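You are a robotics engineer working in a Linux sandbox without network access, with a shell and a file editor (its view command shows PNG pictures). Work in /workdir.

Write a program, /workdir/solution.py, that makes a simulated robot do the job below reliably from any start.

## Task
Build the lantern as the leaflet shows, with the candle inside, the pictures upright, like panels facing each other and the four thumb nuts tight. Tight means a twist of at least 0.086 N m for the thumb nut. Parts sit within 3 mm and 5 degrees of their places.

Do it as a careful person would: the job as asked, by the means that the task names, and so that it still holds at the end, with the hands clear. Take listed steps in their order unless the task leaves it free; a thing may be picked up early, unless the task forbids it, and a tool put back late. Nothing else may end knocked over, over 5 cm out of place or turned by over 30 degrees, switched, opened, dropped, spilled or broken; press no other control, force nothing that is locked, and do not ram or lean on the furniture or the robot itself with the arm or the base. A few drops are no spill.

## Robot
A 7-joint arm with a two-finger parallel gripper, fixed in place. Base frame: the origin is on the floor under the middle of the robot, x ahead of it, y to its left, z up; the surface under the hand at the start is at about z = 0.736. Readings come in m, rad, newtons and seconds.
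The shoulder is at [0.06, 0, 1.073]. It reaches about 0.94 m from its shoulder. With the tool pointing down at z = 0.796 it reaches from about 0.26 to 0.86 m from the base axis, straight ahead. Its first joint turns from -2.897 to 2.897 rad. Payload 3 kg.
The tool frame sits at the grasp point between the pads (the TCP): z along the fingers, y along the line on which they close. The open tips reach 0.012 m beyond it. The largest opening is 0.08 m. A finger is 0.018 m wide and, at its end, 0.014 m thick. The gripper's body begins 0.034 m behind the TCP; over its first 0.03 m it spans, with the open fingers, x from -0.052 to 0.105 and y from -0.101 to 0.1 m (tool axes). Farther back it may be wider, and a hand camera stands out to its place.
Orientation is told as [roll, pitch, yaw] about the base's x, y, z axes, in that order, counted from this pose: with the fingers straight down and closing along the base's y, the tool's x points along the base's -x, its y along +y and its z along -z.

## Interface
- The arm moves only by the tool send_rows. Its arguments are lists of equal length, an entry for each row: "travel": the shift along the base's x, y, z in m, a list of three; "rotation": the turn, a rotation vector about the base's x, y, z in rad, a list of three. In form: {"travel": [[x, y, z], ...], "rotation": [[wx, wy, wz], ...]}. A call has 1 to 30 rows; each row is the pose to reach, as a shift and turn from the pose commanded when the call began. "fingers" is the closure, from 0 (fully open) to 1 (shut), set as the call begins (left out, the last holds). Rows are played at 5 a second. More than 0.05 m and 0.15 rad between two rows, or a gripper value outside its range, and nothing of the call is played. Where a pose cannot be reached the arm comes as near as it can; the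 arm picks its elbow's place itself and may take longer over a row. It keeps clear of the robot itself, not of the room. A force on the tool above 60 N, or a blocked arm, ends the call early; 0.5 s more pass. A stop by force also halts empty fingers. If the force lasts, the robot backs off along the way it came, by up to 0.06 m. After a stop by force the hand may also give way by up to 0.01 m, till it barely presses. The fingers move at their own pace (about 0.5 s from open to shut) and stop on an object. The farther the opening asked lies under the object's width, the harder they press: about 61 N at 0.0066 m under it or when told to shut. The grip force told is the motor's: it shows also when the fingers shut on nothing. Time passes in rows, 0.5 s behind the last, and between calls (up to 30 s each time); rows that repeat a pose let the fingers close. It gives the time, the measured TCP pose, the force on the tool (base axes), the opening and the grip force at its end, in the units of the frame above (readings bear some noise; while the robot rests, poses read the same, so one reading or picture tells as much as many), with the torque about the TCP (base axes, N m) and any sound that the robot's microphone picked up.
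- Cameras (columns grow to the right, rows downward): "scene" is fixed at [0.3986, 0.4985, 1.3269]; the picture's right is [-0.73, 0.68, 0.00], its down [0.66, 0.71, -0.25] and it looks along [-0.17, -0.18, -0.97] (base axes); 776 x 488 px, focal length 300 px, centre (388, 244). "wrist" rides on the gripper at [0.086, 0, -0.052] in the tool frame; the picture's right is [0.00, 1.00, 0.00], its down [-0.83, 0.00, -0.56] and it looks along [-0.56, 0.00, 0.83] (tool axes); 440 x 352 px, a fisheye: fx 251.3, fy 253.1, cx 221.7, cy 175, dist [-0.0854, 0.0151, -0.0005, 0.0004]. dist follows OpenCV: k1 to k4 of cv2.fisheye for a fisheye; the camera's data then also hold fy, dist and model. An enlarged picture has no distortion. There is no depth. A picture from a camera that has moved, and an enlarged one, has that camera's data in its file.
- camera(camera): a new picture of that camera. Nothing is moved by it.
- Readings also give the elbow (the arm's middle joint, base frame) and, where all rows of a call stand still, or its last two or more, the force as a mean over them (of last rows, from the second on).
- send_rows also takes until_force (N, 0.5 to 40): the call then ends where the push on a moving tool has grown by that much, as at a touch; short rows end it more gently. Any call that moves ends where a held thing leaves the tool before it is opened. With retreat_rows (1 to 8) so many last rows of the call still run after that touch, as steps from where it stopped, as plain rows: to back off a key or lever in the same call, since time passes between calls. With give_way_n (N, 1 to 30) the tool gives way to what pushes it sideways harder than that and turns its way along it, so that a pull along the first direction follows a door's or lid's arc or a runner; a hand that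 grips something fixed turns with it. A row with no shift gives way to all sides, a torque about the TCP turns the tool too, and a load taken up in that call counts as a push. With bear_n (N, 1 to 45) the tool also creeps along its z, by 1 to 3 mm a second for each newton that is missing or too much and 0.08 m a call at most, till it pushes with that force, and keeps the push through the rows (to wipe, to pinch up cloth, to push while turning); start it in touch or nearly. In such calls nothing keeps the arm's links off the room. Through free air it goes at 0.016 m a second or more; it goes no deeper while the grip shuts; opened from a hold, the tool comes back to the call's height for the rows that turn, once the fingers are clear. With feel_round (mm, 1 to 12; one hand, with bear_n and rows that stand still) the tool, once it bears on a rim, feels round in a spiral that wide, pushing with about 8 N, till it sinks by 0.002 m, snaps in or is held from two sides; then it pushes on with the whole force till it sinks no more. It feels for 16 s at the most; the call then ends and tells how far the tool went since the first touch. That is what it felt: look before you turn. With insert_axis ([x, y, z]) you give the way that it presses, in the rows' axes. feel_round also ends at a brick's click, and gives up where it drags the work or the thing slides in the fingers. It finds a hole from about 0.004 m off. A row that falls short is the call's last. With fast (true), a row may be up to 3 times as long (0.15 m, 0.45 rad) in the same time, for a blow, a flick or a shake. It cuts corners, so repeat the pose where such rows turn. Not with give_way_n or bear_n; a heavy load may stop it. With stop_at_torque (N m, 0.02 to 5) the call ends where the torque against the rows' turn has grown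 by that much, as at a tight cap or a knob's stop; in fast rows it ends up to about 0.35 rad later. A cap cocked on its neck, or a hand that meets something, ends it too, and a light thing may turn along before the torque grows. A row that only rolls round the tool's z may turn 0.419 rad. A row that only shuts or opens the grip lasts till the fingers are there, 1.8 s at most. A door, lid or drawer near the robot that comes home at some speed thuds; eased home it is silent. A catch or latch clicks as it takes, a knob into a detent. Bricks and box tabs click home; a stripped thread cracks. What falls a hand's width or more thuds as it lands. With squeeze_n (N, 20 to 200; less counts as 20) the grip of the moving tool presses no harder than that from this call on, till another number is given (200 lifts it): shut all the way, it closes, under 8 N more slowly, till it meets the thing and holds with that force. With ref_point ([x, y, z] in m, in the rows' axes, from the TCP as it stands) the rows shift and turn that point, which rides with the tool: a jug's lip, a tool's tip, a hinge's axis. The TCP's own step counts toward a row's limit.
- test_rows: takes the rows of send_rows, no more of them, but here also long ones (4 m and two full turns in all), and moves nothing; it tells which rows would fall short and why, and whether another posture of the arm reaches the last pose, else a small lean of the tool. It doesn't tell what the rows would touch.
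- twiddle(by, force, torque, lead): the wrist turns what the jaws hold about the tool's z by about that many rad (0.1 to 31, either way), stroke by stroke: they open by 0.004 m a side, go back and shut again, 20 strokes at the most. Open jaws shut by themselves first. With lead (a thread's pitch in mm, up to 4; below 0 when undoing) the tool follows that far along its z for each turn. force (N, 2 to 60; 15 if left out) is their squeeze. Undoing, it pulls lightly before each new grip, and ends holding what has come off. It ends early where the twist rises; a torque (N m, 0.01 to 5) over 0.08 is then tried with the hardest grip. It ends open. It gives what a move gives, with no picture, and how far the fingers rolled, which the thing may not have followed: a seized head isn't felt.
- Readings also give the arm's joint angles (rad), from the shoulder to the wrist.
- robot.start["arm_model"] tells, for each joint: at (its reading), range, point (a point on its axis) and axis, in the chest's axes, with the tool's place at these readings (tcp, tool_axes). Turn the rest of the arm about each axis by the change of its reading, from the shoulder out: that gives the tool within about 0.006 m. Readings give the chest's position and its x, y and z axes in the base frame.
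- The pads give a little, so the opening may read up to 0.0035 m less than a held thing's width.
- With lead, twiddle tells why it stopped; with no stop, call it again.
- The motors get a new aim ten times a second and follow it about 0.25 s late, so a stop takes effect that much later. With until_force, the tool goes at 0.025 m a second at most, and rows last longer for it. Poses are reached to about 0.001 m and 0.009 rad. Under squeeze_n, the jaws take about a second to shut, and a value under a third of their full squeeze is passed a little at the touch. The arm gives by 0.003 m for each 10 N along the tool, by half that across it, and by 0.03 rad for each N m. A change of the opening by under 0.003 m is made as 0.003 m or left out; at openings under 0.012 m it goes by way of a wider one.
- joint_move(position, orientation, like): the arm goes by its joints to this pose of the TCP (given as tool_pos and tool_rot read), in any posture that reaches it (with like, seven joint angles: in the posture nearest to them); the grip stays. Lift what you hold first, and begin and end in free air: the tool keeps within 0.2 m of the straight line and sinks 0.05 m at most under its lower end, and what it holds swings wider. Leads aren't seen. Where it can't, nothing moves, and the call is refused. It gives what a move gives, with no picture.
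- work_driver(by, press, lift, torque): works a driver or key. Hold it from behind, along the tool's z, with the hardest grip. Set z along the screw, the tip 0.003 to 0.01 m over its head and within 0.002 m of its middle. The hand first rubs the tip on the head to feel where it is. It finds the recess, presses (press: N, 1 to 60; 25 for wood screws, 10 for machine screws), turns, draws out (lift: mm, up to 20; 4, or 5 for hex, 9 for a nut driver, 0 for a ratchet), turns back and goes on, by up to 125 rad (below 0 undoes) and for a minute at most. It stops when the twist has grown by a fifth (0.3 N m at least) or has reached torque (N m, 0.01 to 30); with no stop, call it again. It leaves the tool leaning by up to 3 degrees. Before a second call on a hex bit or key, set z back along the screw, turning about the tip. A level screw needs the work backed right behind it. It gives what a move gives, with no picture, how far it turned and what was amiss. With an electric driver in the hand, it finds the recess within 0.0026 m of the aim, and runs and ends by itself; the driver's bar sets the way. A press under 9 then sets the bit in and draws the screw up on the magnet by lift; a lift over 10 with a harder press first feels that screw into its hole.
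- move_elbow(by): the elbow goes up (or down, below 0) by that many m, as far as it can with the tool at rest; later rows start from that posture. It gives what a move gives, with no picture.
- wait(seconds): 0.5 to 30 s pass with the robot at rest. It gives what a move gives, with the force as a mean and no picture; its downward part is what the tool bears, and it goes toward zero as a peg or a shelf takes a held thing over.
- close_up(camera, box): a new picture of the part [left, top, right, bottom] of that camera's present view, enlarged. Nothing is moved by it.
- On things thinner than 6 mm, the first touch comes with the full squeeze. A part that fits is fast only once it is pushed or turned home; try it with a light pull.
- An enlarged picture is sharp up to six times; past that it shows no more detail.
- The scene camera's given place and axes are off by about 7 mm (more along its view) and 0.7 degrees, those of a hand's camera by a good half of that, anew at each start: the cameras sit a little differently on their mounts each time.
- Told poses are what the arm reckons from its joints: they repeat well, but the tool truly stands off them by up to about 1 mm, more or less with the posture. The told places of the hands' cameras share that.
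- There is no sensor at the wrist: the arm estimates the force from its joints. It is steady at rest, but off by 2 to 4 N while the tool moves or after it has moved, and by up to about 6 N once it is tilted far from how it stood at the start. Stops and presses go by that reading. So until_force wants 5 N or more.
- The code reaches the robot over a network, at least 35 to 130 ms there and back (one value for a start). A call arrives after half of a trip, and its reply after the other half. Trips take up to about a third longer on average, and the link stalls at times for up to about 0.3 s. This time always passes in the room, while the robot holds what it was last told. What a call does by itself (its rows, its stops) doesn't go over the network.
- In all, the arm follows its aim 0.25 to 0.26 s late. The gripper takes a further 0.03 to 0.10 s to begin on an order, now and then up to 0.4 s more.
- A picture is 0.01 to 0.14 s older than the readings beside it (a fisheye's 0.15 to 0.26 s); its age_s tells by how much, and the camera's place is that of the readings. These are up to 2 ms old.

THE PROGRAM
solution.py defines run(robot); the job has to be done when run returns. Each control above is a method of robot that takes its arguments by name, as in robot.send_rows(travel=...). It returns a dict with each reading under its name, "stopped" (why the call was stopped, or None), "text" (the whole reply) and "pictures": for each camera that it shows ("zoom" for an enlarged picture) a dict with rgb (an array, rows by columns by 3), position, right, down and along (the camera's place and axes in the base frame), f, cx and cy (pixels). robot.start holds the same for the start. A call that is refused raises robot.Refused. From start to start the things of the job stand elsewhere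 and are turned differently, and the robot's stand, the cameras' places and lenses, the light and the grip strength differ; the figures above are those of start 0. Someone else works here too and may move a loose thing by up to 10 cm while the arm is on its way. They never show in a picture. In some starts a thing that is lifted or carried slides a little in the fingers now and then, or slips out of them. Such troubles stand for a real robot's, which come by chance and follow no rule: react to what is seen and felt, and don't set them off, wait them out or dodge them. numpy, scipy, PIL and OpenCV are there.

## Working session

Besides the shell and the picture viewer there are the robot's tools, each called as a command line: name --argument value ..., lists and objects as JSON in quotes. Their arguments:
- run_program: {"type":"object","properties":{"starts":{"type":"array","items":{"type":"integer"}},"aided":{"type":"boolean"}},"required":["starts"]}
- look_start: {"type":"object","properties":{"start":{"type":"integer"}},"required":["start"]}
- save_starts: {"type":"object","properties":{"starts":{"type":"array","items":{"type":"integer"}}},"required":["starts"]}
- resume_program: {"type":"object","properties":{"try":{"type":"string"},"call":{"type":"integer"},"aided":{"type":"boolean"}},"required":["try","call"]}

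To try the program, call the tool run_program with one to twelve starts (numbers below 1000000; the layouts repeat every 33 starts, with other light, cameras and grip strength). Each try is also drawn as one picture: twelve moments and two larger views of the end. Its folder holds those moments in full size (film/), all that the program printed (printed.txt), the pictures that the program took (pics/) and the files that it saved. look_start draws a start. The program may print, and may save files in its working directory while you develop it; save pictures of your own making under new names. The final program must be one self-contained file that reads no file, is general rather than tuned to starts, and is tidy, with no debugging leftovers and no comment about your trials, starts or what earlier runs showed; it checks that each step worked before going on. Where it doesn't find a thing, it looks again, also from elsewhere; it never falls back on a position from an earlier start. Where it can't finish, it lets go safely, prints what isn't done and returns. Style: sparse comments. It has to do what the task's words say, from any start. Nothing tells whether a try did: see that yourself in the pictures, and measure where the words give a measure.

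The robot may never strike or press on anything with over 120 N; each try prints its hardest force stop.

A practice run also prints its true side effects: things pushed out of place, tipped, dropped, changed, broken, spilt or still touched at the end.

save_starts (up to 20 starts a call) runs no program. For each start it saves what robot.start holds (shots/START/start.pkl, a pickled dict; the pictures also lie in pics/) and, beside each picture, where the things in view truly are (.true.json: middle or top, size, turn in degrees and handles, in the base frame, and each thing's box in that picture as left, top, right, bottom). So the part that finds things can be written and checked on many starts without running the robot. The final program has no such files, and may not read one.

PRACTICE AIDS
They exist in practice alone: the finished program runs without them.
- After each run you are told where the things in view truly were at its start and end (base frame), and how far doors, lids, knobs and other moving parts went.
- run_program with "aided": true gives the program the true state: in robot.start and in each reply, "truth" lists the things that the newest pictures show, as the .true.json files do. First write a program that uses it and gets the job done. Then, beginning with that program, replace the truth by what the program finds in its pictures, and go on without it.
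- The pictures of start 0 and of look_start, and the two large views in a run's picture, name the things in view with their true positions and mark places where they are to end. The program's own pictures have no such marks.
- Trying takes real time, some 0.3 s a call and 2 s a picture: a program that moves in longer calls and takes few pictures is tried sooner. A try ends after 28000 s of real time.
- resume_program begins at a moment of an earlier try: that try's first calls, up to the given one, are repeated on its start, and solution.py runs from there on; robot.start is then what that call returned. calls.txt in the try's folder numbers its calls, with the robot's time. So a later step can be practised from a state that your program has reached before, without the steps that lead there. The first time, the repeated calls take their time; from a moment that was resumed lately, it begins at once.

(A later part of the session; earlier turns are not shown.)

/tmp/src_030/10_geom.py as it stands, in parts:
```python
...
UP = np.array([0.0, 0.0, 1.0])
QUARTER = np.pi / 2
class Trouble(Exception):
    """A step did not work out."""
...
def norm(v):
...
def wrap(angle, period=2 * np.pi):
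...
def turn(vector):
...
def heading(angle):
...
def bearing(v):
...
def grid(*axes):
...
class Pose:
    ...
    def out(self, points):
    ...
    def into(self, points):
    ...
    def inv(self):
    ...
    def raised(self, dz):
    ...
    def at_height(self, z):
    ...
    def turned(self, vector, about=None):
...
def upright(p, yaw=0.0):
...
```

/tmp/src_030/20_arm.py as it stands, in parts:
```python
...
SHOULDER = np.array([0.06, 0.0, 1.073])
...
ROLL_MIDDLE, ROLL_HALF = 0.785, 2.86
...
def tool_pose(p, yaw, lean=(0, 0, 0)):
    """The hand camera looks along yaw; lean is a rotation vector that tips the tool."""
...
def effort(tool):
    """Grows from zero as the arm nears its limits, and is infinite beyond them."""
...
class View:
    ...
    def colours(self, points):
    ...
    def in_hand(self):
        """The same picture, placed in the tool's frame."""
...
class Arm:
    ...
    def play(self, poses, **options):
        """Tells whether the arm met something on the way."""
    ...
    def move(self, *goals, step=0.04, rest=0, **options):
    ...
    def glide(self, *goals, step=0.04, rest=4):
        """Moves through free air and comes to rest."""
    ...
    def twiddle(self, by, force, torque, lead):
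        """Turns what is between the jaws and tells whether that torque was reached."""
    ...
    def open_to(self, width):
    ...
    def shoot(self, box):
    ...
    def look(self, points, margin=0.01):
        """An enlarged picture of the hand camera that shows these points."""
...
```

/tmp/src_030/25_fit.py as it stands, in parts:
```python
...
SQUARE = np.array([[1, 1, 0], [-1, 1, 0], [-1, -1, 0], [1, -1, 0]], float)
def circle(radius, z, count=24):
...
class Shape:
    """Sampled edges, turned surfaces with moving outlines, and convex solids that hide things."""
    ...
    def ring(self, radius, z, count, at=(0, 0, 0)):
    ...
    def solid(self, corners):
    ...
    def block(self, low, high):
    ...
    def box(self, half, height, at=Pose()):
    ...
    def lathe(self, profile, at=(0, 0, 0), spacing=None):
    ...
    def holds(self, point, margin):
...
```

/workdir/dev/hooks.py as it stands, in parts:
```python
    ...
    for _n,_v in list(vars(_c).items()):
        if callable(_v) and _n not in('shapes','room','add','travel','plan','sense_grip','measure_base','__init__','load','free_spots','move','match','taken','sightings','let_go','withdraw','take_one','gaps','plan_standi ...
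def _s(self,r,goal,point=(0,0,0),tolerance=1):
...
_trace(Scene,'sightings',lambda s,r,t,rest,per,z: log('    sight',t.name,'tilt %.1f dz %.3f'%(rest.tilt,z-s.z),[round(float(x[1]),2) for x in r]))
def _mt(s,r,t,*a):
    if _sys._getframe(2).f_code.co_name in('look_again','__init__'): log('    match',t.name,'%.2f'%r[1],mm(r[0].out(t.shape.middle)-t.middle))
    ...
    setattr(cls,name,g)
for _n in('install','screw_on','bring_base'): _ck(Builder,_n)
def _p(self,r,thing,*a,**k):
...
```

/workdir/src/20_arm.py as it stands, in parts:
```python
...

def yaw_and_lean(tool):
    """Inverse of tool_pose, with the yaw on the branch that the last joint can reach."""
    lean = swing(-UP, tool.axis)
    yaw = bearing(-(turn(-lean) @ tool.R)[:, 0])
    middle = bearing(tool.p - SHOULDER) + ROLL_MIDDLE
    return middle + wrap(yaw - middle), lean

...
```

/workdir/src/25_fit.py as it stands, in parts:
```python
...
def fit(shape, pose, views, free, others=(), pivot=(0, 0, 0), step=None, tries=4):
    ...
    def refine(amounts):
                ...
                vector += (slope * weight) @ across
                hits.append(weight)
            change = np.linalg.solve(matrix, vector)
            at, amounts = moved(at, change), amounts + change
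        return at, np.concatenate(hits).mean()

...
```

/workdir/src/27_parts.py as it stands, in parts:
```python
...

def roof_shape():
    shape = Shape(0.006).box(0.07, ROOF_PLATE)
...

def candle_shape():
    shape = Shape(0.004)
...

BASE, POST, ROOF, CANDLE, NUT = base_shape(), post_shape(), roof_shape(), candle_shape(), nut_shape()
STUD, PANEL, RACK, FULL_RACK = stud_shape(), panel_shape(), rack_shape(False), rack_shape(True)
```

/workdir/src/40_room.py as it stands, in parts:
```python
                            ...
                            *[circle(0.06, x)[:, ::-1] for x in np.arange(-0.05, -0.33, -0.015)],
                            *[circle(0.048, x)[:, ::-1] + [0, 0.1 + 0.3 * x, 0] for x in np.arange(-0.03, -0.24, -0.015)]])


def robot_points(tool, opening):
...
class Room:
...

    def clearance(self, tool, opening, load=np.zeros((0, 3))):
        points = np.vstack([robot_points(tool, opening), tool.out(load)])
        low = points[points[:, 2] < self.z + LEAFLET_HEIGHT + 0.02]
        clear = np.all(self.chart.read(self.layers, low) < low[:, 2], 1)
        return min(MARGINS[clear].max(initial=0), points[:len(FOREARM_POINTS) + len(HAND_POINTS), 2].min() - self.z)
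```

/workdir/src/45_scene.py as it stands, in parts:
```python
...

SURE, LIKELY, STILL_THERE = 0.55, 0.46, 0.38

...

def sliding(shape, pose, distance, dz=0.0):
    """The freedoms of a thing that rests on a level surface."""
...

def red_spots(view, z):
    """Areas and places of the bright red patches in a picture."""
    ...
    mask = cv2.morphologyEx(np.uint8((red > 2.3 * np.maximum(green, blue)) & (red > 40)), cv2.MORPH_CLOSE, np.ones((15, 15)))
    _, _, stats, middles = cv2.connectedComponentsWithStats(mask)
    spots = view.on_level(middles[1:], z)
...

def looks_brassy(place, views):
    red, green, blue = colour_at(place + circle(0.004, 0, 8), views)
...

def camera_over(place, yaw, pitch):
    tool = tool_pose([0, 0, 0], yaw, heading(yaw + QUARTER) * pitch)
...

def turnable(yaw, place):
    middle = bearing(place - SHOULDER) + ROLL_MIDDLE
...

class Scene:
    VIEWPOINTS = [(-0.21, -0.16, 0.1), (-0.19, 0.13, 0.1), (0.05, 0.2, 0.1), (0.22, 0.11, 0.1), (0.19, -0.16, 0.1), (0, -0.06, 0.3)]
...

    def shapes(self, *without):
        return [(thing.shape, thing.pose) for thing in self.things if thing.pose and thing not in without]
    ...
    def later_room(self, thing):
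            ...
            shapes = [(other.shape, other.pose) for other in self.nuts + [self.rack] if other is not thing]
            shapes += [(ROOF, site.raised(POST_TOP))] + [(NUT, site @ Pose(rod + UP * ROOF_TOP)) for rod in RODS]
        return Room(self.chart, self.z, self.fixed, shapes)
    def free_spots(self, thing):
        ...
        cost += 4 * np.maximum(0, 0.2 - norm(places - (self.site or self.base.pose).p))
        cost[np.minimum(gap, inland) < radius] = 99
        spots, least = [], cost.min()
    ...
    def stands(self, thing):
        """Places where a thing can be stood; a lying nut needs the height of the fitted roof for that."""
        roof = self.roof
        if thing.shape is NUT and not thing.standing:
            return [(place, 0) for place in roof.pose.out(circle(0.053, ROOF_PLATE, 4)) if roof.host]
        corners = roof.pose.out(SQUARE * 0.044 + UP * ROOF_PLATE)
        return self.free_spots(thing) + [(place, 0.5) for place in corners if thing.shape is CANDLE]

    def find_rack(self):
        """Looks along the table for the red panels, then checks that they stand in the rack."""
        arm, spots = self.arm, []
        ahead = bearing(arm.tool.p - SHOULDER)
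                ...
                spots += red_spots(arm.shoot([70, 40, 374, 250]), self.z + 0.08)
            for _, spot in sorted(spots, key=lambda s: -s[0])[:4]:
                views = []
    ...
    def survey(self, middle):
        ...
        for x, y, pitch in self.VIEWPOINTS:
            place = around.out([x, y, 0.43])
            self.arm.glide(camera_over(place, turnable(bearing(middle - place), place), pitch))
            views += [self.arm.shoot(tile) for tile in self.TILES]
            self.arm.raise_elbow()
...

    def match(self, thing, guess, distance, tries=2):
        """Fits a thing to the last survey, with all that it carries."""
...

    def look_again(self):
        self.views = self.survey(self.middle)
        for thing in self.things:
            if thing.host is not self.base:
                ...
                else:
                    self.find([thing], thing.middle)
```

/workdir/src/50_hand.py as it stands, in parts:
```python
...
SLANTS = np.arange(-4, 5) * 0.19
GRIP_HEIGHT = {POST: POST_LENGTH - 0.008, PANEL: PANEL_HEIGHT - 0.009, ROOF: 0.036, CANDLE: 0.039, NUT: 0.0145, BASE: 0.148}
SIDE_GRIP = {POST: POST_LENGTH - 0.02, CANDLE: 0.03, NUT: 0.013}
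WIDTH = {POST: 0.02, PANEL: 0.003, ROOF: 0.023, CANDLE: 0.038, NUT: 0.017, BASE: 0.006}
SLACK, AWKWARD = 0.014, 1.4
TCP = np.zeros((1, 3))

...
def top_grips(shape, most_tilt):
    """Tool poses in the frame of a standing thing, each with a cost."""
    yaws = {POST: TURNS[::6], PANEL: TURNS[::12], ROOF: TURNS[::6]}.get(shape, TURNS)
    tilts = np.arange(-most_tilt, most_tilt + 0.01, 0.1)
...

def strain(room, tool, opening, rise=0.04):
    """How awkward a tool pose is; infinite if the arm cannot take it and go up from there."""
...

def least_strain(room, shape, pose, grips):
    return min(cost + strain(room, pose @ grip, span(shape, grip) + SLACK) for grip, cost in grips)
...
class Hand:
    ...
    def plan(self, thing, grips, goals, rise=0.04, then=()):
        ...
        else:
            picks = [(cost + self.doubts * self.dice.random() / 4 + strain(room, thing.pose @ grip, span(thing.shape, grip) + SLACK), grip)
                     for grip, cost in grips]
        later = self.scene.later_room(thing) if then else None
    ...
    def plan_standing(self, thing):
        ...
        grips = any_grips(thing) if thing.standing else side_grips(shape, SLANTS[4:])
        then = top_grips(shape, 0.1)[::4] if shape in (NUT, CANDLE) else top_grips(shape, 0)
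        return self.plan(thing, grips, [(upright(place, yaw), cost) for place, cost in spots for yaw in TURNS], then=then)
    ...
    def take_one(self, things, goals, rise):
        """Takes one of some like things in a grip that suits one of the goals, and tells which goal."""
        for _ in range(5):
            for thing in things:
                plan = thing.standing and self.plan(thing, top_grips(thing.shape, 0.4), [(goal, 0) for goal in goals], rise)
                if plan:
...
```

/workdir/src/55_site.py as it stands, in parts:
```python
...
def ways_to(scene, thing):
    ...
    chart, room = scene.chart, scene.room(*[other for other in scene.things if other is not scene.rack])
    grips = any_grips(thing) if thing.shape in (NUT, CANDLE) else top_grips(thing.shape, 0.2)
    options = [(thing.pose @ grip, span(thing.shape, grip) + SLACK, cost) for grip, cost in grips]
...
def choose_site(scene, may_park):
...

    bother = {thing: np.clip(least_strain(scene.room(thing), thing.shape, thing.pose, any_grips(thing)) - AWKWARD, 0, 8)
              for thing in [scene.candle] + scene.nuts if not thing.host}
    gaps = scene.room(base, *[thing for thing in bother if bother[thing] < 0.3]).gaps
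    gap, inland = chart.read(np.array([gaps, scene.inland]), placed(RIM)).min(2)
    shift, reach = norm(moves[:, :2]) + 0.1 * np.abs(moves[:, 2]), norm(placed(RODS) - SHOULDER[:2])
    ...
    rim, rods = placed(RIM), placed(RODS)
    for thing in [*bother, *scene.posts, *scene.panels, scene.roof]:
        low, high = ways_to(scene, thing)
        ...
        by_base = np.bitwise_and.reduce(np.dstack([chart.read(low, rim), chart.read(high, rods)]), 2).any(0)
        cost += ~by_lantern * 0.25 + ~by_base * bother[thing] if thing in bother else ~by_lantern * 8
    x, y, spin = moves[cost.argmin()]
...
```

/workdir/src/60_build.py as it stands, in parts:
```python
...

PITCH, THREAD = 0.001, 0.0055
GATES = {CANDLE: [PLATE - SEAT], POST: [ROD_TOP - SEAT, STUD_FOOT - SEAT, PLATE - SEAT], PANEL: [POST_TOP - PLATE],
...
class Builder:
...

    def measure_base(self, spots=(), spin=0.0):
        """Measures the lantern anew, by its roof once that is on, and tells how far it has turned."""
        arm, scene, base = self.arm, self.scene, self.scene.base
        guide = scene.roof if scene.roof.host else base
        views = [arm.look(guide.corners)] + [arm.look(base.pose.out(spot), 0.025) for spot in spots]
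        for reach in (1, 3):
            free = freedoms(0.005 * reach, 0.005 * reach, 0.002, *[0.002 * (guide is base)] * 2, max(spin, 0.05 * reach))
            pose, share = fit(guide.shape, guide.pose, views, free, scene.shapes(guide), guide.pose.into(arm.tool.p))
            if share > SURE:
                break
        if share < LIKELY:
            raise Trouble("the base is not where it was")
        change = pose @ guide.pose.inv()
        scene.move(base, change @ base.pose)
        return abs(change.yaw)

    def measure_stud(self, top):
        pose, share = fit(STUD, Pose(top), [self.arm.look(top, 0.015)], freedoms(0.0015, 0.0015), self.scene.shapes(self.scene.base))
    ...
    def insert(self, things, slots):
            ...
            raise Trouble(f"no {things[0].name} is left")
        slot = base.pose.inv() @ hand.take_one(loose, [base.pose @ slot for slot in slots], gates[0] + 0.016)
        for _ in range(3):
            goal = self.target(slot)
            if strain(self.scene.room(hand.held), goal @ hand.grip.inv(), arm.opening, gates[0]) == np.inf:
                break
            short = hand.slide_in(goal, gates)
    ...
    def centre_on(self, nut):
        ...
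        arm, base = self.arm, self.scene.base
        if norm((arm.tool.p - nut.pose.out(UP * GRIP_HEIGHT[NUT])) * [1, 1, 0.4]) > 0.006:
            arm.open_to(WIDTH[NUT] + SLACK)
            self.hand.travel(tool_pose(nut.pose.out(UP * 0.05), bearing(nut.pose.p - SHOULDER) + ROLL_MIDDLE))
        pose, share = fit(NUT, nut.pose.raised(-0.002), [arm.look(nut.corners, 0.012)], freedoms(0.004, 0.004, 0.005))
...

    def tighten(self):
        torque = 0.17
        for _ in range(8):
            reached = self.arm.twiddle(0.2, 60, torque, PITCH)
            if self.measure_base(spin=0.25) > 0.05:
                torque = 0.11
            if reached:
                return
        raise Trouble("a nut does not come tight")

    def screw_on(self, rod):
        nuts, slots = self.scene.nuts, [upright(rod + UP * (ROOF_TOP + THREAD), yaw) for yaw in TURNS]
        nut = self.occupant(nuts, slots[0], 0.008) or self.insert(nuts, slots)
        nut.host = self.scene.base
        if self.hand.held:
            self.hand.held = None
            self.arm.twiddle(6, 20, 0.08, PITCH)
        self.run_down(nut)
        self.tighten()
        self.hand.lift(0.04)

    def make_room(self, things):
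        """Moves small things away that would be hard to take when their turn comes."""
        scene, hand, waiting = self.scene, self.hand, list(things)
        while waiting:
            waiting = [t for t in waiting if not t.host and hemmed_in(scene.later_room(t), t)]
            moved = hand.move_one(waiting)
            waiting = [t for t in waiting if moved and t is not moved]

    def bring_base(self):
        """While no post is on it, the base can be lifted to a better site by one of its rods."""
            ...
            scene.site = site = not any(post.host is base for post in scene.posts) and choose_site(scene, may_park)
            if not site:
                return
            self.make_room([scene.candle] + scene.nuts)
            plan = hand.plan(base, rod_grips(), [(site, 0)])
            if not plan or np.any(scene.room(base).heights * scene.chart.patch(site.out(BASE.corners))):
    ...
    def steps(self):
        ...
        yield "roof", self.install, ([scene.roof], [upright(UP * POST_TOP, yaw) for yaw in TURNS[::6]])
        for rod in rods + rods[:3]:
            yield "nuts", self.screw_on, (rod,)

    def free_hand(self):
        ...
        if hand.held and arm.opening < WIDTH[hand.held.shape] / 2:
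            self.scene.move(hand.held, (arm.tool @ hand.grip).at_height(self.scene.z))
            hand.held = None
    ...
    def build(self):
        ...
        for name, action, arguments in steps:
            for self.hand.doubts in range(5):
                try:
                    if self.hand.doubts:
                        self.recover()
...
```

```bash
cd /workdir && cat > dev/nutyaw.py <<'E'
import pickle,re,sys,numpy as np
L=pickle.load(open(f'runs/{sys.argv[1]}/log.pkl','rb')); T=dict(L['truths']); last=None
for c,t in L['texts']:
    if 'fingers rolled' in t:
        p=np.array(eval(re.search(r'tool_pos: (.*)',t).group(1)))
        def nut(c): return min([x for x in T[c] if 'nut' in x['name']],key=lambda x:np.linalg.norm(p-x['centre']))
        a,b=nut(c-1),nut(c+1); r=float(re.search(r'rolled: (.*)',t).group(1))
        if last is None or np.linalg.norm(p-last)>.03: print('\n',c,end=': ')
        last=p
        if abs(r)<.3 or 'asked' in t: print('%.0f/%.0f%s'%(np.degrees(r),(a['yaw']-b['yaw']+180)%360-180,'T' if 'asked' in t else ''),end=' ')
print(b)
E
for s in 30 22 29 12; do timeout 100 python3 dev/nutyaw.py 030_start$s; done
```

```text
 561: 749/52T 12/5 12/8 12/1 12/0 12/0 1/2T 
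 639: 852/131T 12/2 12/4 1/4T 
 718: 680/-31T 1/3T 
 782: 868/176T 12/5 12/1 12/0 12/0 12/0 1/0T 
 824: 0/1T 12/0 12/0 12/0 12/0 12/0 12/0 12/0 12/1 1/0T 12/0 12/0 12/0 12/0 1/0T 
 914: 0/0T 12/0 12/0 12/0 12/1 12/0 12/0 12/0 12/0 0/0T 12/1 12/0 11/0 1/0T 
 1001: 0/1T 12/0 12/0 12/0 1/0T {'name': 'thumb nut', 'centre': [0.452, -0.583, 0.911], 'size': [0.018, 0.018, 0.024], 'yaw': 14.0, 'tilt': 0, 'foot_top_z': [0.899, 0.923]}

 562: 1/10T 12/4 12/0 12/0 12/0 12/0 12/1 12/0 1/0T 
 652: 740/27T 1/3T 
 719: 750/45T 12/6 1/1T 
 849: 868/163T 12/4 12/3 1/3T 
 879: 2/-6T 12/7 12/0 12/1 12/0 12/0 1/0T 
 908: 2/0T 12/0 12/0 11/0 12/2 12/0 12/0 12/0 1/1T 
 943: 2/-4T 1/5T {'name': 'thumb nut', 'centre': [0.211, 0.485, 0.91], 'size': [0.018, 0.018, 0.024], 'yaw': 131.0, 'tilt': 0, 'foot_top_z': [0.898, 0.922]}

 523: 853/166T 12/8 1/3T 
 587: 801/113T 1/6T 
 652: 797/67T 12/10 12/-1 1/1T 
 750: 808/92T 1/8T 
 774: 2/-8T 12/6 1/7T 
 791: 0/0T 12/6 12/1 12/0 1/0T 
 814: 2/1T 0/9T {'name': 'thumb nut', 'centre': [0.556, 0.448, 0.909], 'size': [0.018, 0.018, 0.024], 'yaw': 147.0, 'tilt': 0, 'foot_top_z': [0.897, 0.921]}

 520: 662/-22T 1/8T 
 597: 2/10T 12/11 0/0T 
 692: 135/149T 1/4T 
 777: 11/12T 12/6 1/-3T 
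 815: 2/1T 1/5T 
 829: 0/-4T 1/4T 
 843: 0/-2T 1/0T {'name': 'thumb nut', 'centre': [0.65, 0.282, 0.915], 'size': [0.018, 0.018, 0.024], 'yaw': -55.0, 'tilt': 0, 'foot_top_z': [0.903, 0.927]}
```

```bash
cd /workdir && cat > dev/nutyaw.py <<'E'
"""true nut angle past the first 0.08 stop, after each later twiddle"""
import pickle,re,sys,glob,numpy as np
for r in sys.argv[1:]:
  for d in sorted(glob.glob(f'runs/{r}*')):
    L=pickle.load(open(d+'/log.pkl','rb')); T=dict(L.get('truths',[])); N=[]
    for c,t in L.get('texts',[]):
        if 'fingers rolled' in t and c+1 in T:
            p=np.array(eval(re.search(r'tool_pos: (.*)',t).group(1)))
            n=min([x for x in T[c+1] if 'nut' in x['name']],key=lambda x:np.linalg.norm(p-x['centre'])); ro=[x for x in T[c+1] if 'roof' in x['name']][0]
            y=ro['yaw']-n['yaw']; e=next((e for e in N if np.linalg.norm(e[0]-p)<.04),None)
            if not e:
                if 'asked' in t: N.append([p,y,[]])
            else: e[2].append('%.0f%s'%((y-e[1]+45)%90-45,'T' if 'asked' in t else ''))
    print(d[5:],' | '.join(' '.join(e[2][:12]) for e in N))
E
timeout 300 python3 dev/nutyaw.py 029 030
```

```text
029_start10 5T 5T 5T | 9T 9T 9 9 9 7T | 5T 3T 4T | 2T
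029_start11 11 14T 17T 27T | 3T 4T -38 2T 2 | 12T | 8T
029_start12 12T
029_start14 14 13T | 10T | 5 4T
029_start15 12T 4T -37 | 4T | 10 10 13T | 5 5T
029_start17 11T 7T 16T | 15T 15T | 12 14T | 15T
029_start2 9T | 9 10T | 0T
029_start21 11T
029_start4 10 12T 12T 13T | 2T 3T 5T | 13T | 8T
029_start6 12 16T 16T 24T | 2T 1T 3T | 8T | 7T
029_start7 2 12T 12T 15T | 11T 11T 14T | 8T | 5T
029_start8 10T | 9T | 9T
030_start12 8T 9T 13T | 11 11T 7T 12T | 4T 1T 2T | 6 3T
030_start18 10T | 10T | 8T
030_start19 9T 2T 12T | 6T 3T 14T | 5T 6T 8T | -21 -12 -27T -18T
030_start22 4 4 4 4 4 5 5 4T -1T 6 6 7 | 3T 4T 4 4 3 5 5 5 5 6T | 6 7T 3T 8T | 4 7 10T
030_start23 15T | 3T | 11 16T
030_start24 
030_start27 9 14 14T | 3T | 6T
030_start28 6 10T 4T 8 15 15T | 4T 3T 4T | 4T 6T 6T | 0T
030_start29 8 11T 3T 9 16T | 6T 5T 11 12 12 12T | 10 9 10T 11T 20T | 8T
030_start30 5 13 14 13 13 15T 16T 16 16 16 16 16 | 2 6 10T 9T 9 9 9 10 10 10 10 10 | 3T 4T 4 4 4 4T | 5 6 6 6 6 6T
030_start31 11 17T | 7T | 11 13T
030_start32 12 17 17 16 17T 17T 17T | 7 12T 12T 15T | 8T 4T 10T | 5T
```

```bash
cd /workdir && cat > dev/e6.py <<'E'
def main(robot):
    a=Arm(robot)
    def show(tag):
        a.shoot([150,100,300,250]); n=min(tru(TRUTH[0],'nut'),key=lambda x:norm(a.tool.p-x['centre'])); print(tag,n['centre'],n['yaw'],n['tilt'],n['foot_top_z'],mm(a.tool.p),a.opening,a.reply.get('stopped'),a.reply.get('strokes'),a.reply['joint angles'][-1])
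    show('0')
    for k in range(3):
        a.twiddle(1.74,20,.08,.001); show(k)
E
dev/build.sh e6
```

```text
(no output)
```

resume_program --try "030_start19" --call 724 --aided true

```text
start 19: the program ran to its end; ended at 1533 s after 10 calls; force stops 0; side effects: lantern nut on the floor; picture: runs/031_start19/film.png
truly, at the start (base frame, m): lantern base middle [0.47, 0.443, 0.822], turned -104.0 degrees; battery candle middle [0.574, 0.324, 0.774], turned 89.0 degrees; lantern roof middle [0.254, 0.399, 0.763], turned -12.0 degrees; grooved post middle [0.239, 0.539, 0.811], turned -15.0 degrees; red lantern panel middle [0.338, 0.51, 0.809], turned -15.0 degrees; grooved post middle [0.251, 0.582, 0.811], turned -15.0 degrees; cream lantern panel middle [0.35, 0.554, 0.809], turned -15.0 degrees; grooved post middle [0.263, 0.626, 0.811], turned -15.0 degrees; red lantern panel middle [0.362, 0.597, 0.809], turned -15.0 degrees; grooved post middle [0.274, 0.669, 0.811], turned -15.0 degrees; cream lantern panel middle [0.373, 0.641, 0.809], turned -15.0 degrees; thumb nut middle [0.537, 0.263, 0.75], turned -40.0 degrees; thumb nut middle [0.508, 0.557, 0.75], turned -24.0 degrees; thumb nut middle [0.356, 0.336, 0.75], turned -169.0 degrees; thumb nut middle [0.593, 0.433, 0.75], turned -41.0 degrees; clay teapot middle [0.075, 0.425, 0.764], turned -14.0 degrees
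truly, at the end (base frame, m): lantern base middle [0.468, 0.442, 0.822], turned -104.0 degrees; lantern roof middle [0.468, 0.443, 0.908], turned -14.0 degrees; grooved post middle [0.431, 0.506, 0.823], turned 75.0 degrees; grooved post middle [0.506, 0.379, 0.823], turned 77.0 degrees; red lantern panel middle [0.455, 0.392, 0.825], turned -14.0 degrees; grooved post middle [0.405, 0.404, 0.823], turned 166.0 degrees; cream lantern panel middle [0.418, 0.456, 0.825], turned 76.0 degrees; thumb nut middle [0.506, 0.379, 0.906], turned 72.0 degrees; thumb nut middle [0.531, 0.48, 0.906], turned 144.0 degrees; thumb nut middle [0.431, 0.506, 0.906], turned 141.0 degrees; parts rack middle [0.322, 0.586, 0.757], turned -15.0 degrees; small pitcher middle [0.126, 0.5, 0.768], turned -14.0 degrees; tea strainer middle [0.149, 0.582, 0.755], turned -14.0 degrees; clay teapot middle [0.075, 0.425, 0.764], turned -14.0 degrees; leaflet middle [0.422, 0.808, 0.873], turned -11.0 degrees; clay lid middle [0.051, 0.519, 0.754], turned -14.0 degrees
0 [0.405, 0.405, 0.912] 139.0 0 [0.9, 0.924] [404.8, 404.9, 913.8] 0.0168 None None -1.649
0 [0.506, 0.379, 0.906] 72.0 0 [0.894, 0.918] [404.1, 403.8, 915.9] 0.0281 None 2 0.045
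1 [0.506, 0.379, 0.906] 72.0 0 [0.894, 0.918] [404.1, 403.8, 915.9] 0.0 the jaws are shut, and hold nothing 0 0.045
2 [0.506, 0.379, 0.906] 72.0 0 [0.894, 0.918] [404.1, 403.8, 915.9] 0.0 the jaws are shut, and hold nothing 0 0.045
```

```bash
cd /workdir && cat > dev/e6.py <<'E'
def main(robot):
    a=Arm(robot)
    def show(tag):
        a.shoot([170,130,280,240]); n=min(tru(TRUTH[0],'nut'),key=lambda x:norm(a.tool.p-x['centre'])); print(tag,n['centre'],n['yaw'],n['tilt'],mm(a.tool.p),a.opening,a.reply['finger_force'],a.reply['contact_force'],a.reply.get('stopped'),a.reply.get('strokes'))
    show('0')
    for k in range(8):
        a.play([a.aim.turned(-UP*.3)]*3); show(k)
    a.open_to(.026); show('open')
    a.twiddle(6,20,.08,.001); show('tw')
E
dev/build.sh e6
```

```text
(no output)
```

resume_program --try "030_start19" --call 724 --aided true

```text
start 19: the program ran to its end; ended at 1560 s after 22 calls; force stops 0; side effects: none; picture: runs/032_start19/film.png
truly, at the start (base frame, m): lantern base middle [0.47, 0.443, 0.822], turned -104.0 degrees; battery candle middle [0.574, 0.324, 0.774], turned 89.0 degrees; lantern roof middle [0.254, 0.399, 0.763], turned -12.0 degrees; grooved post middle [0.239, 0.539, 0.811], turned -15.0 degrees; red lantern panel middle [0.338, 0.51, 0.809], turned -15.0 degrees; grooved post middle [0.251, 0.582, 0.811], turned -15.0 degrees; cream lantern panel middle [0.35, 0.554, 0.809], turned -15.0 degrees; grooved post middle [0.263, 0.626, 0.811], turned -15.0 degrees; red lantern panel middle [0.362, 0.597, 0.809], turned -15.0 degrees; grooved post middle [0.274, 0.669, 0.811], turned -15.0 degrees; cream lantern panel middle [0.373, 0.641, 0.809], turned -15.0 degrees; thumb nut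 middle [0.537, 0.263, 0.75], turned -40.0 degrees; thumb nut middle [0.508, 0.557, 0.75], turned -24.0 degrees; thumb nut middle [0.356, 0.336, 0.75], turned -169.0 degrees; thumb nut middle [0.593, 0.433, 0.75], turned -41.0 degrees; clay teapot middle [0.075, 0.425, 0.764], turned -14.0 degrees
truly, at the end (base frame, m): lantern base middle [0.468, 0.443, 0.822], turned -104.0 degrees; lantern roof middle [0.467, 0.443, 0.908], turned -14.0 degrees; grooved post middle [0.431, 0.506, 0.823], turned 75.0 degrees; grooved post middle [0.505, 0.38, 0.823], turned 77.0 degrees; red lantern panel middle [0.455, 0.392, 0.825], turned -14.0 degrees; grooved post middle [0.405, 0.405, 0.823], turned 166.0 degrees; cream lantern panel middle [0.418, 0.456, 0.825], turned 76.0 degrees; thumb nut middle [0.506, 0.379, 0.906], turned 71.0 degrees; thumb nut middle [0.531, 0.48, 0.906], turned 143.0 degrees; thumb nut middle [0.431, 0.506, 0.906], turned 141.0 degrees; thumb nut middle [0.405, 0.405, 0.91], turned 18.0 degrees; parts rack middle [0.322, 0.586, 0.757], turned -15.0 degrees; small pitcher middle [0.126, 0.5, 0.768], turned -14.0 degrees; tea strainer middle [0.149, 0.582, 0.755], turned -14.0 degrees; clay teapot middle [0.075, 0.425, 0.764], turned -14.0 degrees; leaflet middle [0.422, 0.808, 0.873], turned -11.0 degrees
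0 [0.405, 0.405, 0.912] 139.0 0 [404.9, 404.8, 913.8] 0.0168 42.5 [0.4, 0.1, -2.7] None None
0 [0.405, 0.405, 0.912] 122.0 0 [404.8, 405.0, 914.0] 0.0168 43.2 [1.8, -1.7, -2.1] None None
1 [0.405, 0.405, 0.912] 105.0 0 [404.9, 404.9, 913.9] 0.0168 43.5 [-0.8, 0.0, -3.3] None None
2 [0.405, 0.405, 0.912] 88.0 0 [405.1, 404.9, 913.8] 0.0168 43.2 [0.2, 0.6, -3.2] None None
3 [0.405, 0.405, 0.912] 70.0 0 [405.1, 405.0, 913.8] 0.0168 42.8 [1.6, -1.8, -3.1] None None
4 [0.405, 0.405, 0.912] 53.0 0 [405.3, 405.1, 913.7] 0.0168 43.0 [2.1, -2.4, -4.2] None None
5 [0.405, 0.405, 0.911] 36.0 0 [405.3, 405.2, 913.7] 0.0168 43.0 [2.7, -1.0, -4.2] None None
6 [0.405, 0.405, 0.911] 18.0 0 [405.3, 404.8, 913.5] 0.0168 42.9 [2.5, -0.9, -3.1] None None
7 [0.405, 0.405, 0.911] 1.0 0 [405.0, 404.7, 913.4] 0.0168 43.1 [2.7, -1.0, -3.2] None None
open [0.405, 0.405, 0.911] 1.0 0 [404.5, 405.4, 914.4] 0.0257 0.0 [0.3, 0.3, -1.0] None None
tw [0.405, 0.405, 0.91] 18.0 0 [404.8, 405.1, 913.1] 0.0282 0.1 [-0.1, -1.2, -1.4] None 3
```

```bash
cd /workdir && cat dev/ed.py; grep -h " match " runs/029*/log.txt runs/030*/log.txt | awk '{k=$4" "substr($5,1,3); n[k]++} END{for(k in n) print k,n[k]}' | sort | tr '\n' ';'; echo; grep -h "squeeze_n" runs/029*/log.txt runs/030*/log.txt | grep -o " w 0.00[0-9]*" | sort | uniq -c | tr '\n' ';'; cat src/30_calib.py
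```

```text
def _p(path): 
    import glob
    return path if '/' in path else glob.glob('/workdir/src/%s*'%path)[0]
def sub(path,a,b):
    path=_p(path); s=open(path).read(); assert s.count(a)==1,(path,a,s.count(a)); open(path,'w').write(s.replace(a,b))
def cut(path,a,b,new):
    path=_p(path); s=open(path).read(); i=s.index(a); j=s.index(b,i) if b else len(s); open(path,'w').write(s[:i]+new+s[j:])
base 0.1 2;base 0.2 1;base 0.3 1;base 0.4 5;base 0.5 23;base 0.6 36;base 0.8 14;candle 0.0 2;candle 0.1 1;candle 0.6 5;candle 0.7 1;nut 0.0 5;nut 0.1 7;nut 0.2 3;nut 0.3 1;nut 0.4 4;nut 0.5 28;nut 0.6 83;nut 0.7 24;nut 0.8 2;panel 0.5 4;panel 0.6 41;panel 0.7 81;panel 0.8 26;post 0.5 1;post 0.6 13;post 0.7 72;post 0.8 58;rack 0.6 4;rack 0.7 61;rack 0.8 17;roof 0.1 1;roof 0.6 4;roof 0.7 10;roof 0.8 6;
      8  w 0.0029;     56  w 0.003;     18  w 0.0031;     13  w 0.0032;      2  w 0.0059;      1  w 0.006;      3  w 0.0061;      1  w 0.0062;      2  w 0.0064;      2  w 0.0065;      1  w 0.0068;      1  w 0.0073;      2  w 0.0081;# ---------------------------------------------------------------- camera calibration

def feature_pairs(views):
    """Matched features of all pairs of views, as view numbers and rays in the camera's axes."""
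    sift = cv2.SIFT_create(700, contrastThreshold=0.015, enable_precise_upscale=True)
    found, index, rays = [], [], []
    for view in views:
        keys, codes = sift.detectAndCompute(cv2.cvtColor(view.rgb, cv2.COLOR_RGB2GRAY), None)
        found.append((view.rays(np.reshape([k.pt for k in keys], (-1, 2))) @ view.eye.R, codes))
    for i, j in itertools.combinations(range(len(views)), 2):
        if norm(views[i].eye.p - views[j].eye.p) > 0.05 and min(len(found[i][0]), len(found[j][0])) > 5:
            for best, second in cv2.BFMatcher().knnMatch(found[i][1], found[j][1], k=2):
                if best.distance < 0.75 * second.distance:
                    index.append((i, j))
                    rays.append((found[i][0][best.queryIdx], found[j][0][best.trainIdx]))
    return np.array(index, int).reshape(-1, 2), np.reshape(rays, (-1, 2, 3))


def sight_pads(view, correction):
    """The middle of the finger pads in the tool's frame, and the weighted ray on which the camera sees it."""
    pads, view = pads_shape(view.opening), view.in_hand()
    view.eye, view.opening, middle = MOUNT @ correction, 0.08, pads.points.mean(0)
    seen, share = fit(pads, Pose(), [view], freedoms(0.003, 0.002, 0.004), step=0.0005, tries=8)
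    return middle, unit(view.eye.into(seen.out(middle))) * (share > 0.6) / 5e-5


def calibrate(views, pads_view):
    """The camera's offset from its told mount, and the points that the views have in common."""
    index, rays = feature_pairs(views)
    places, axes = np.array([v.told.p for v in views])[index], np.array([v.told.R for v in views])[index]

    def meet(x):
        start, way = places + axes @ x[:3], np.einsum("nkij,nkj->nki", axes, rays @ turn(x[3:]).T)
        normal, apart = np.cross(way[:, 0], way[:, 1]), start[:, 1] - start[:, 0]
        depth = np.sum(np.cross(apart, way[:, 1]) * normal, 1) / (norm(normal) ** 2 + 1e-9)
        return np.sum(apart * unit(normal), 1), depth, start[:, 0] + depth[:, None] * way[:, 0]

    x, pads, pads_ray = np.zeros(6), np.zeros(3), np.zeros(3)
    for gate in (0.025, 0.008, 0.003, 0.0015, 0.0012):
        miss, depth, _ = meet(x)
        good = (np.abs(miss) < gate) & (depth > 0.12) & (depth < 0.8)
        if good.sum() < 60:
            raise Trouble("the hand camera could not be calibrated")
        if gate < 0.0015:
            pads, pads_ray = sight_pads(pads_view, Pose(x[:3], turn(x[3:])))
        x = least_squares(lambda y: np.r_[np.arcsinh(meet(y)[0][good] / gate * 4),
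                                          np.cross(turn(y[3:]) @ pads_ray, MOUNT.into(pads) - y[:3])], x, x_scale=0.001).x
    return Pose(x[:3], turn(x[3:])), meet(x)[2][good]
```

```bash
cd /workdir && PYTHONPATH=dev python3 - <<'E'
from ed import *
# arm
sub('20','''def yaw_and_lean(tool):''','''def middle_yaw(place):
    return bearing(place - SHOULDER) + ROLL_MIDDLE


def yaw_and_lean(tool):''')
sub('20','''    yaw = bearing(-(turn(-lean) @ tool.R)[:, 0])
    middle = bearing(tool.p - SHOULDER) + ROLL_MIDDLE
''','''    yaw, middle = bearing(-(turn(-lean) @ tool.R)[:, 0]), middle_yaw(tool.p)
''')
# fit
sub('25','return at, np.concatenate(hits).mean()','return at, sum(hits) / max(len(hits), 24)')
sub('25','hits.append(weight)','hits.extend(weight)')
# parts
cut('27','def roof_shape','def candle_shape','''def roof_shape(foot):
    shape, top = Shape(0.006).box(0.07, ROOF_PLATE, Pose(UP * foot)), foot + ROOF_PLATE
    for rod in RODS:
        shape.ring(0.0036, top, 16, rod)
    shape.ring(0.036, top, 24)
    shape.solid(np.vstack([circle(0.035, top, 12), circle(0.008, top + 0.012, 12)]))
    shape.lathe(np.add([(0.01, 0.019), (0.012, 0.021), (0.012, 0.034), (0.01, 0.037)], (0, top)), spacing=0.006)
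    return shape


def lantern_shape():
    shape = roof_shape(POST_TOP).box(0.07, PLATE)
    shape.block([-0.062, -0.062, PLATE], [0.062, 0.062, POST_TOP])
    return shape


''')
sub('27','roof_shape(), candle','roof_shape(0), candle')
sub('27','STUD, PANEL, RACK, FULL_RACK = stud_shape(), panel_shape(), rack_shape(False), rack_shape(True)','''STUD, PANEL, LANTERN = stud_shape(), panel_shape(), lantern_shape()
RACK, FULL_RACK = rack_shape(False), rack_shape(True)''')
# room
cut('40','    def clearance',None,'''    def clearance(self, tool, opening, load=np.zeros((0, 3))):
        points = np.vstack([robot_points(tool, opening), tool.out(load)])
        low = points[points[:, 2] < self.z + LEAFLET_HEIGHT + 0.02]
        clear = np.all(self.chart.read(self.layers, low) < low[:, 2], 1)
        return min(MARGINS[clear].max(initial=0), points[:FIRST_FINGER_POINT, 2].min() - self.z)

    def brushing(self, tool, opening):
        """The share of the fingers that may touch something; all of them if the rest of the robot would."""
        points = robot_points(tool, opening)
        inside = np.maximum(self.chart.read(self.layers[0], points), self.z) > points[:, 2]
        return 1 if inside[:FIRST_FINGER_POINT].any() else inside[FIRST_FINGER_POINT:].mean()


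''')
sub('40','''-0.24, -0.015)]])
''','''-0.24, -0.015)]])
FIRST_FINGER_POINT = len(FOREARM_POINTS) + len(HAND_POINTS)
''')
# scene
sub('45','SURE, LIKELY, STILL_THERE = 0.55, 0.46, 0.38','SURE, LIKELY, STILL_THERE, FAINT = 0.55, 0.46, 0.38, 0.31')
cut('45','RESTS = ','def sliding','''RESTS = {RACK: [(Pose(), 2 * np.pi)], BASE: [(Pose(), QUARTER)], ROOF: [(Pose(), QUARTER)], LANTERN: [(Pose(), QUARTER)],
         CANDLE: [(Pose(), 0.01), (on_its_side(CANDLE), 2 * np.pi)], NUT: [(on_its_side(NUT), 2 * np.pi), (Pose(), 0.01)],
         POST: [(on_its_side(POST), np.pi), (Pose(), QUARTER)], PANEL: [(on_its_side(PANEL), np.pi)]}


''')
cut('45','def red_spots','    _, _, stats','''def red_spots(view, z, grey, ratio):
    """Areas and places of the patches in a picture where red outweighs the other colours by that ratio."""
    red, green, blue = np.moveaxis((view.smooth + 3) / grey, -1, 0)
    mask = np.uint8((red > ratio * np.maximum(green, blue)) & (red > 0.35))
    mask = cv2.morphologyEx(mask, cv2.MORPH_CLOSE, np.ones((15, 15)))
''')
cut('45','def looks_brassy','def camera_over','''def finger_colour(view):
    """The fingers are grey, so they show the colour cast."""
    points = grid([0.0105], view.opening / 2 + np.array([0.018, 0.021]), [-0.02, -0.016, -0.012])
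    return np.median(view.in_hand().colours(np.vstack([points, points * [1, -1, 1]])), 0) + 1


''')
cut('45','def turnable','class Scene','''def camera_facing(point, place, pitch):
    middle = middle_yaw(place)
    return camera_over(place, middle + np.clip(wrap(bearing(point - place) - middle), -2.5, 2.5), pitch)


''')
sub('45','''    def shapes(self, *without):''','''    def close_lantern(self):
        """With its roof on, the lantern counts as one thing."""
        self.things = [thing for thing in self.things if thing.host is not self.base]
        self.base.name, self.base.shape = "lantern", LANTERN

    def loose_parts(self):
        return [thing for thing in self.things if thing not in (self.rack, self.base) and thing.host is not self.base]

    def shapes(self, *without):''')
sub('45','[(ROOF, site.raised(POST_TOP))]','[(LANTERN, site)]')
cut('45','        roof = self.roof\n','    def find_rack','''        if thing.shape is NUT and not thing.standing:
            return [(place, 0) for place in self.base.pose.out(circle(0.053, ROOF_TOP, 4)) if self.base.shape is LANTERN]
        corners = self.roof.pose.out(SQUARE * 0.044 + UP * ROOF_PLATE)
        return self.free_spots(thing) + [(place, 0.5) for place in corners if thing.shape is CANDLE]

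''')
cut('45','        arm, spots = self.arm, []','            for _, spot in sorted','''        arm, overviews = self.arm, []
        ahead = bearing(arm.tool.p - SHOULDER)
        arm.glide(arm.aim.at_height(self.z + 0.35))
        for sweep, ratio in ([0, 0.7, -0.7], 2.2), ([-1.4, -0.35, 0.35, 1.4], 2), ([], 1.6):
            for yaw in np.clip(ahead + np.array(sweep), -1.9, 1.9):
                place = SHOULDER + 0.44 * heading(yaw) + 0.02 * UP
                halfway = arm.aim.turned(UP * (yaw - bearing(arm.aim.p - SHOULDER)) / 2, SHOULDER)
                arm.glide(halfway, tool_pose(place, yaw, -0.2 * heading(yaw + QUARTER)))
                overviews.append(arm.shoot([70, 40, 374, 250]))
            self.grey = np.median([finger_colour(view) for view in overviews], 0)
            spots = [spot for view in overviews for spot in red_spots(view, self.z + 0.08, self.grey, ratio)]
''')
sub('45','''            place = around.out([x, y, 0.43])
            self.arm.glide(camera_over(place, turnable(bearing(middle - place), place), pitch))
''','''            self.arm.glide(camera_facing(middle, around.out([x, y, EYE_HEIGHT]), pitch))
''')
sub('45','0.38, 0.31\n','0.38, 0.31\nEYE_HEIGHT = 0.43\n')
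cut('45','    def match(','    def look_again','''    def match(self, thing, guess, distance, tries=2, views=None):
        """Fits a thing, with all that it carries, to these views or else to the last survey."""
        others = [(t.shape, guess @ thing.pose.inv() @ t.pose if t.host is thing else t.pose)
                  for t in self.things if t.pose and t is not thing]
        free = sliding(thing.shape, guess, distance, 0.003 * (thing.shape is BASE or bool(views)))
        return fit(thing.shape, guess, views or self.views, free, others, thing.shape.middle, step=0.0018, tries=tries)

    def match_any_turn(self, thing, guess, views=None):
        if thing.shape is NUT and guess.tilt > 0.3:
            turned = [guess.turned(UP * yaw, guess.out(UP * NUT_RADIUS)) for yaw in np.arange(10) * np.pi / 5]
            return best_of(self.match(thing, pose, 0.005, 1, views) for pose in turned)
        if thing.shape in (BASE, LANTERN, RACK) and thing.pose:
            guess = guess.turned(UP * np.rint(wrap(thing.pose.yaw - guess.yaw) / QUARTER) * QUARTER)
        return self.match(thing, guess, 0.005, 2, views)

    def inspect(self, thing, guess):
        """Fits a doubtful find to enlarged pictures from three sides."""
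        middle, views = guess.out(thing.shape.middle), []
        for place in middle * [1, 1, 0] + circle(0.12, self.z + EYE_HEIGHT, 3):
            self.arm.glide(camera_facing(middle, place, 0.3))
            views.append(self.arm.look(guess.out(thing.shape.corners), 0.02))
        return self.match_any_turn(thing, guess, views)

    def looks_like_nut(self, thing, guess):
        spot = guess.out(UP * (NUT_RADIUS if guess.tilt > 0.3 else 0.019))
        red, green, blue = colour_at(spot + circle(0.004, 0, 8), self.views, [(self.base.shape, self.base.pose)]) / self.grey
        return green > 1.55 * blue and 0.45 < green / red < 1.05 and self.match(thing, guess, 0.004, 1)[1] > FAINT

    def sightings(self, thing, resting, period, z):
        """Fitted poses of things like this one in the last survey."""
        shape, found = thing.shape, []
        for guess in hunt(shape, resting, period, self.views, self.chart, z, 300 if shape is NUT else 6):
            middle = guess.out(shape.middle)
            known = self.taken(middle, thing) or any(s > 0.5 and norm(p.out(shape.middle) - middle) < 0.014 for p, s in found)
            borne = z == self.z or self.taken([*middle[:2], z - 0.004], thing)
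            if borne and not known and (shape is not NUT or self.looks_like_nut(thing, guess)):
                found.append(self.match_any_turn(thing, guess))
        return found

    def taken(self, point, thing):
        others = [t for t in self.things if t.pose and t is not thing and t.host is not thing]
        return any(t.shape.holds(t.pose.into(point), 0.001) for t in others)

    def candidates(self, things):
        """Poses that these like things may have, the likeliest first."""
        levels = [0, BOARD, PLATE, BOARD + SLOT] if things[0].shape in (NUT, CANDLE, POST) else [0]
        if self.base.shape is LANTERN:
            levels = [ROOF_TOP if level == PLATE else level for level in levels]
        found = [self.match(thing, thing.pose, 0.006) for thing in things if thing.pose]
        for level, (resting, period) in itertools.product(levels, RESTS[things[0].shape]):
            found += self.sightings(things[0], resting, period, self.z + level)
            if sum(share > SURE for _, share in found) >= len(things):
                break
        return sorted(found, key=lambda f: -f[1])

    def find(self, things, near):
        """Locates like things, with new surveys from other places if need be."""
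        missing, middle = list(things), things[0].shape.middle
        for place in [None, near + 0.05 * heading(self.facing), *(self.middle + circle(0.14, 0, 3))]:
            if place is not None:
                self.views = self.survey(place)
            for pose, share in self.candidates(missing)[:len(missing) + 3]:
                if missing and FAINT < share < SURE and not self.taken(pose.out(middle), missing[0]):
                    pose, share = self.inspect(missing[0], pose)
                if missing and share > LIKELY and not self.taken(pose.out(middle), missing[0]):
                    missing[0].host = None
                    self.move(missing.pop(0), pose)
            if not missing:
                return
        raise Trouble(f"a {missing[0].name} was not found")

''')
sub('45','''    def look_again(self):
        self.views''','''    def look_again(self):
        near = self.arm.tool.p
        self.views''')
sub('45','self.find([thing], thing.middle)','self.find([thing], near)')
# hand
cut('50','GRIP_HEIGHT = ','SLACK, AWK','''GRIP_HEIGHT = {POST: POST_LENGTH - 0.008, PANEL: PANEL_HEIGHT - 0.009, ROOF: 0.036, CANDLE: 0.039, NUT: 0.0145,
               BASE: 0.148, LANTERN: POST_TOP + 0.036}
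SIDE_GRIP = {POST: POST_LENGTH - 0.02, CANDLE: 0.03, NUT: 0.013}
WIDTH = {POST: 0.02, PANEL: 0.003, ROOF: 0.023, CANDLE: 0.038, NUT: 0.017, BASE: 0.006, LANTERN: 0.023}
''')
sub('50','ROOF: TURNS[::6]}','ROOF: TURNS[::6], LANTERN: TURNS[::6]}')
cut('50','def strain','def least_strain','''def strain(room, tool, opening, rise=0.04, daring=0.0):
    """How awkward a tool pose is; infinite if the arm cannot take it and go up from there."""
    cost = effort(tool)
    if cost == np.inf:
        return cost
    clearance = room.clearance(tool, opening)
    brushing = room.brushing(tool, opening) if daring and clearance == 0 else 1
    if clearance < MARGINS[0] and brushing > daring:
        return np.inf
    tightness = 0.004 / clearance if clearance else 5 + 30 * brushing
    return tightness + max(cost, effort(tool.raised(rise))) + 0.3 * (np.pi - tool.tilt) ** 2


''')
sub('50','''            picks = [(cost + self.doubts * self.dice.random() / 4 + strain(room, thing.pose @ grip, span(thing.shape, grip) + SLACK), grip)
                     for grip, cost in grips]''','''            daring = 0.1 * max(0, self.doubts - 1)
            picks = [(strain(room, thing.pose @ grip, span(thing.shape, grip) + SLACK, daring=daring)
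                      + cost + self.doubts * self.dice.random() / 4, grip) for grip, cost in grips]''')
sub('50','''        for _ in range(5):
            for thing in things:
                plan = thing.standing and self.plan(thing, top_grips(thing.shape, 0.4), [''','''        grips = top_grips(things[0].shape, 0 if things[0].shape is NUT else 0.4)
        for _ in range(5):
            for thing in things:
                plan = thing.standing and self.plan(thing, grips, [''')
sub('50','''then = top_grips(shape, 0.1)[::4] if shape in (NUT, CANDLE) else top_grips(shape, 0)''','''then = top_grips(shape, 0.1)[::4] if shape is CANDLE else top_grips(shape, 0)''')
# site
cut('55','    bother = {','    gap, inland','''    bother = {thing: np.clip(least_strain(scene.room(thing), thing.shape, thing.pose, any_grips(thing)) - AWKWARD, 0, 8)
              for thing in scene.loose_parts() if thing.shape in (NUT, CANDLE)}
    gaps = scene.room(base, *[thing for thing in bother if bother[thing] < 0.3 and base.shape is BASE]).gaps
''')
cut('55','    for thing in [*bother, *scene.posts','        cost += ~by_l','''    for thing in scene.loose_parts():
        low, high = ways_to(scene, thing)
        by_base = by_lantern = np.bitwise_and.reduce(chart.read(high, rim), 2).any(0)
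        if base.shape is BASE:
            by_base = np.bitwise_and.reduce(np.dstack([chart.read(low, rim), chart.read(high, rods)]), 2).any(0)
''')
sub('55','''any_grips(thing) if thing.shape in (NUT, CANDLE) else''','''any_grips(thing) if thing.shape in (NUT, CANDLE) or not thing.standing else''')
# build
sub('60','PITCH, THREAD = 0.001, 0.0055','PITCH, THREAD, HALF_ROLL = 0.001, 0.0055, 2.2')
cut('60','    def measure_base','    def measure_stud','''    def measure_base(self, spots=(), spin=0.0):
        """Measures the base anew and tells how far it has turned."""
        arm, scene, base = self.arm, self.scene, self.scene.base
        views = [arm.look(base.corners)] + [arm.look(base.pose.out(spot), 0.025) for spot in spots]
        rocking, yaw = 0.002 * (base.shape is BASE), base.pose.yaw
        for reach in (1, 3):
            free = freedoms(0.005 * reach, 0.005 * reach, 0.002, rocking, rocking, max(spin, 0.05 * reach))
            pose, share = fit(base.shape, base.pose, views, free, scene.shapes(base), base.pose.into(arm.tool.p))
            if share > SURE:
                break
        if share < LIKELY:
            raise Trouble("the base is not where it was")
        scene.move(base, pose)
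        return abs(wrap(pose.yaw - yaw))

''')
sub('60','''gates[0] + 0.016)
''','''gates[0] + 0.016)
        if hand.held.shape is NUT:
            tool = base.pose @ slot @ hand.grip.inv()
            slot = slot.turned(UP * (middle_yaw(tool.p) + HALF_ROLL - yaw_and_lean(tool)[0]))
''')
sub('60','''        if norm((arm.tool.p - nut.pose.out(UP * GRIP_HEIGHT[NUT])) * [1, 1, 0.4]) > 0.006:''','''        if arm.opening < WIDTH[NUT] or norm((arm.tool.p - nut.pose.out(UP * GRIP_HEIGHT[NUT])) * [1, 1, 0.4]) > 0.006:''')
sub('60','bearing(nut.pose.p - SHOULDER) + ROLL_MIDDLE','middle_yaw(nut.pose.p)')
cut('60','    def tighten','    def make_room','''    def tighten(self):
        """Asks for less, but still for more than enough, where the pads slip or the lantern turns along."""
        torque = 0.17
        for _ in range(10):
            reached = self.arm.twiddle(0.2, 60, torque, PITCH)
            torque = 0.11 if self.measure_base(spin=0.25) > 0.05 else max(0.11, torque - 0.01)
            if reached:
                return self.hand.lift(0.04)
        raise Trouble("a nut does not come tight")

    def start_thread(self, slots):
        """Sets a nut on its stud and rolls it into the thread before the jaws first open."""
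        arm, nut = self.arm, self.insert(self.scene.nuts, slots)
        for drop in (PITCH, 0):
            arm.play([arm.aim.turned(-UP * angle, nut.pose.p).raised(-drop) for angle in np.linspace(0, HALF_ROLL, 18)])
        self.hand.let_go()
        return nut

    def screw_on(self, rod):
        slots = [upright(rod + UP * (ROOF_TOP + THREAD), yaw) for yaw in TURNS]
        nut = self.occupant(self.scene.nuts, slots[0], 0.008) or self.start_thread(slots)
        nut.host = self.scene.base
        self.run_down(nut)
        self.tighten()

    def retighten(self, nut):
        self.centre_on(nut)
        self.tighten()

''')
cut('60','    def bring_base','            if not site','''    def base_grips(self):
        """The base can be lifted by a rod while no post is on, and by the roof's knob once nuts hold it."""
        fitted = [thing.shape for thing in self.scene.things if thing.host is self.scene.base]
        if self.scene.base.shape is LANTERN:
            return top_grips(LANTERN, 0.1) if len(fitted) > 1 else []
        return [] if POST in fitted else rod_grips()

    def bring_base(self):
        scene, hand, base, grips = self.scene, self.hand, self.scene.base, self.base_grips()
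        for may_park in (True, False):
            scene.site = site = choose_site(scene, may_park) if grips else None
''')
sub('60','hand.plan(base, rod_grips(), ','hand.plan(base, grips, ')
sub('60','''        for rod in rods + rods[:3]:
            yield "nuts", self.screw_on, (rod,)
''','''        yield "roof", scene.close_lantern, ()
        for rod in rods:
            yield "nuts", self.screw_on, (rod,)
        for nut in scene.nuts:
            yield "nuts", self.retighten, (nut,)
''')
sub('60','(arm.tool @ hand.grip).at_height(self.scene.z))','hand.origin)')
sub('60','''            for self.hand.doubts in range(5):
                try:
                    if self.hand.doubts:''','''            for attempt in range(6):
                self.hand.doubts = attempt
                try:
                    if attempt:''')
E
sed -i "s/'run_down','tighten')/'run_down','tighten','loose_parts','match_any_turn','looks_like_nut','candidates','base_grips','start_thread','inspect')/; s/^def _mt(s,r,t,\*a):/_trace(Scene,'inspect',lambda s,r,t,g: log('    inspect',t.name,mm(g.out(t.shape.middle)),'%.2f'%r[1],'err',mm(min([norm(r[0].out(t.shape.middle)-x['centre']) for x in tru(TRUTH[0],t.name)],default=0))))\ndef _mt(s,r,t,*a):/; s/for _n in('install','screw_on','bring_base')/for _n in('install','screw_on','bring_base','retighten')/" dev/hooks.py; dev/build.sh e0
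```

```text
(no output)
```

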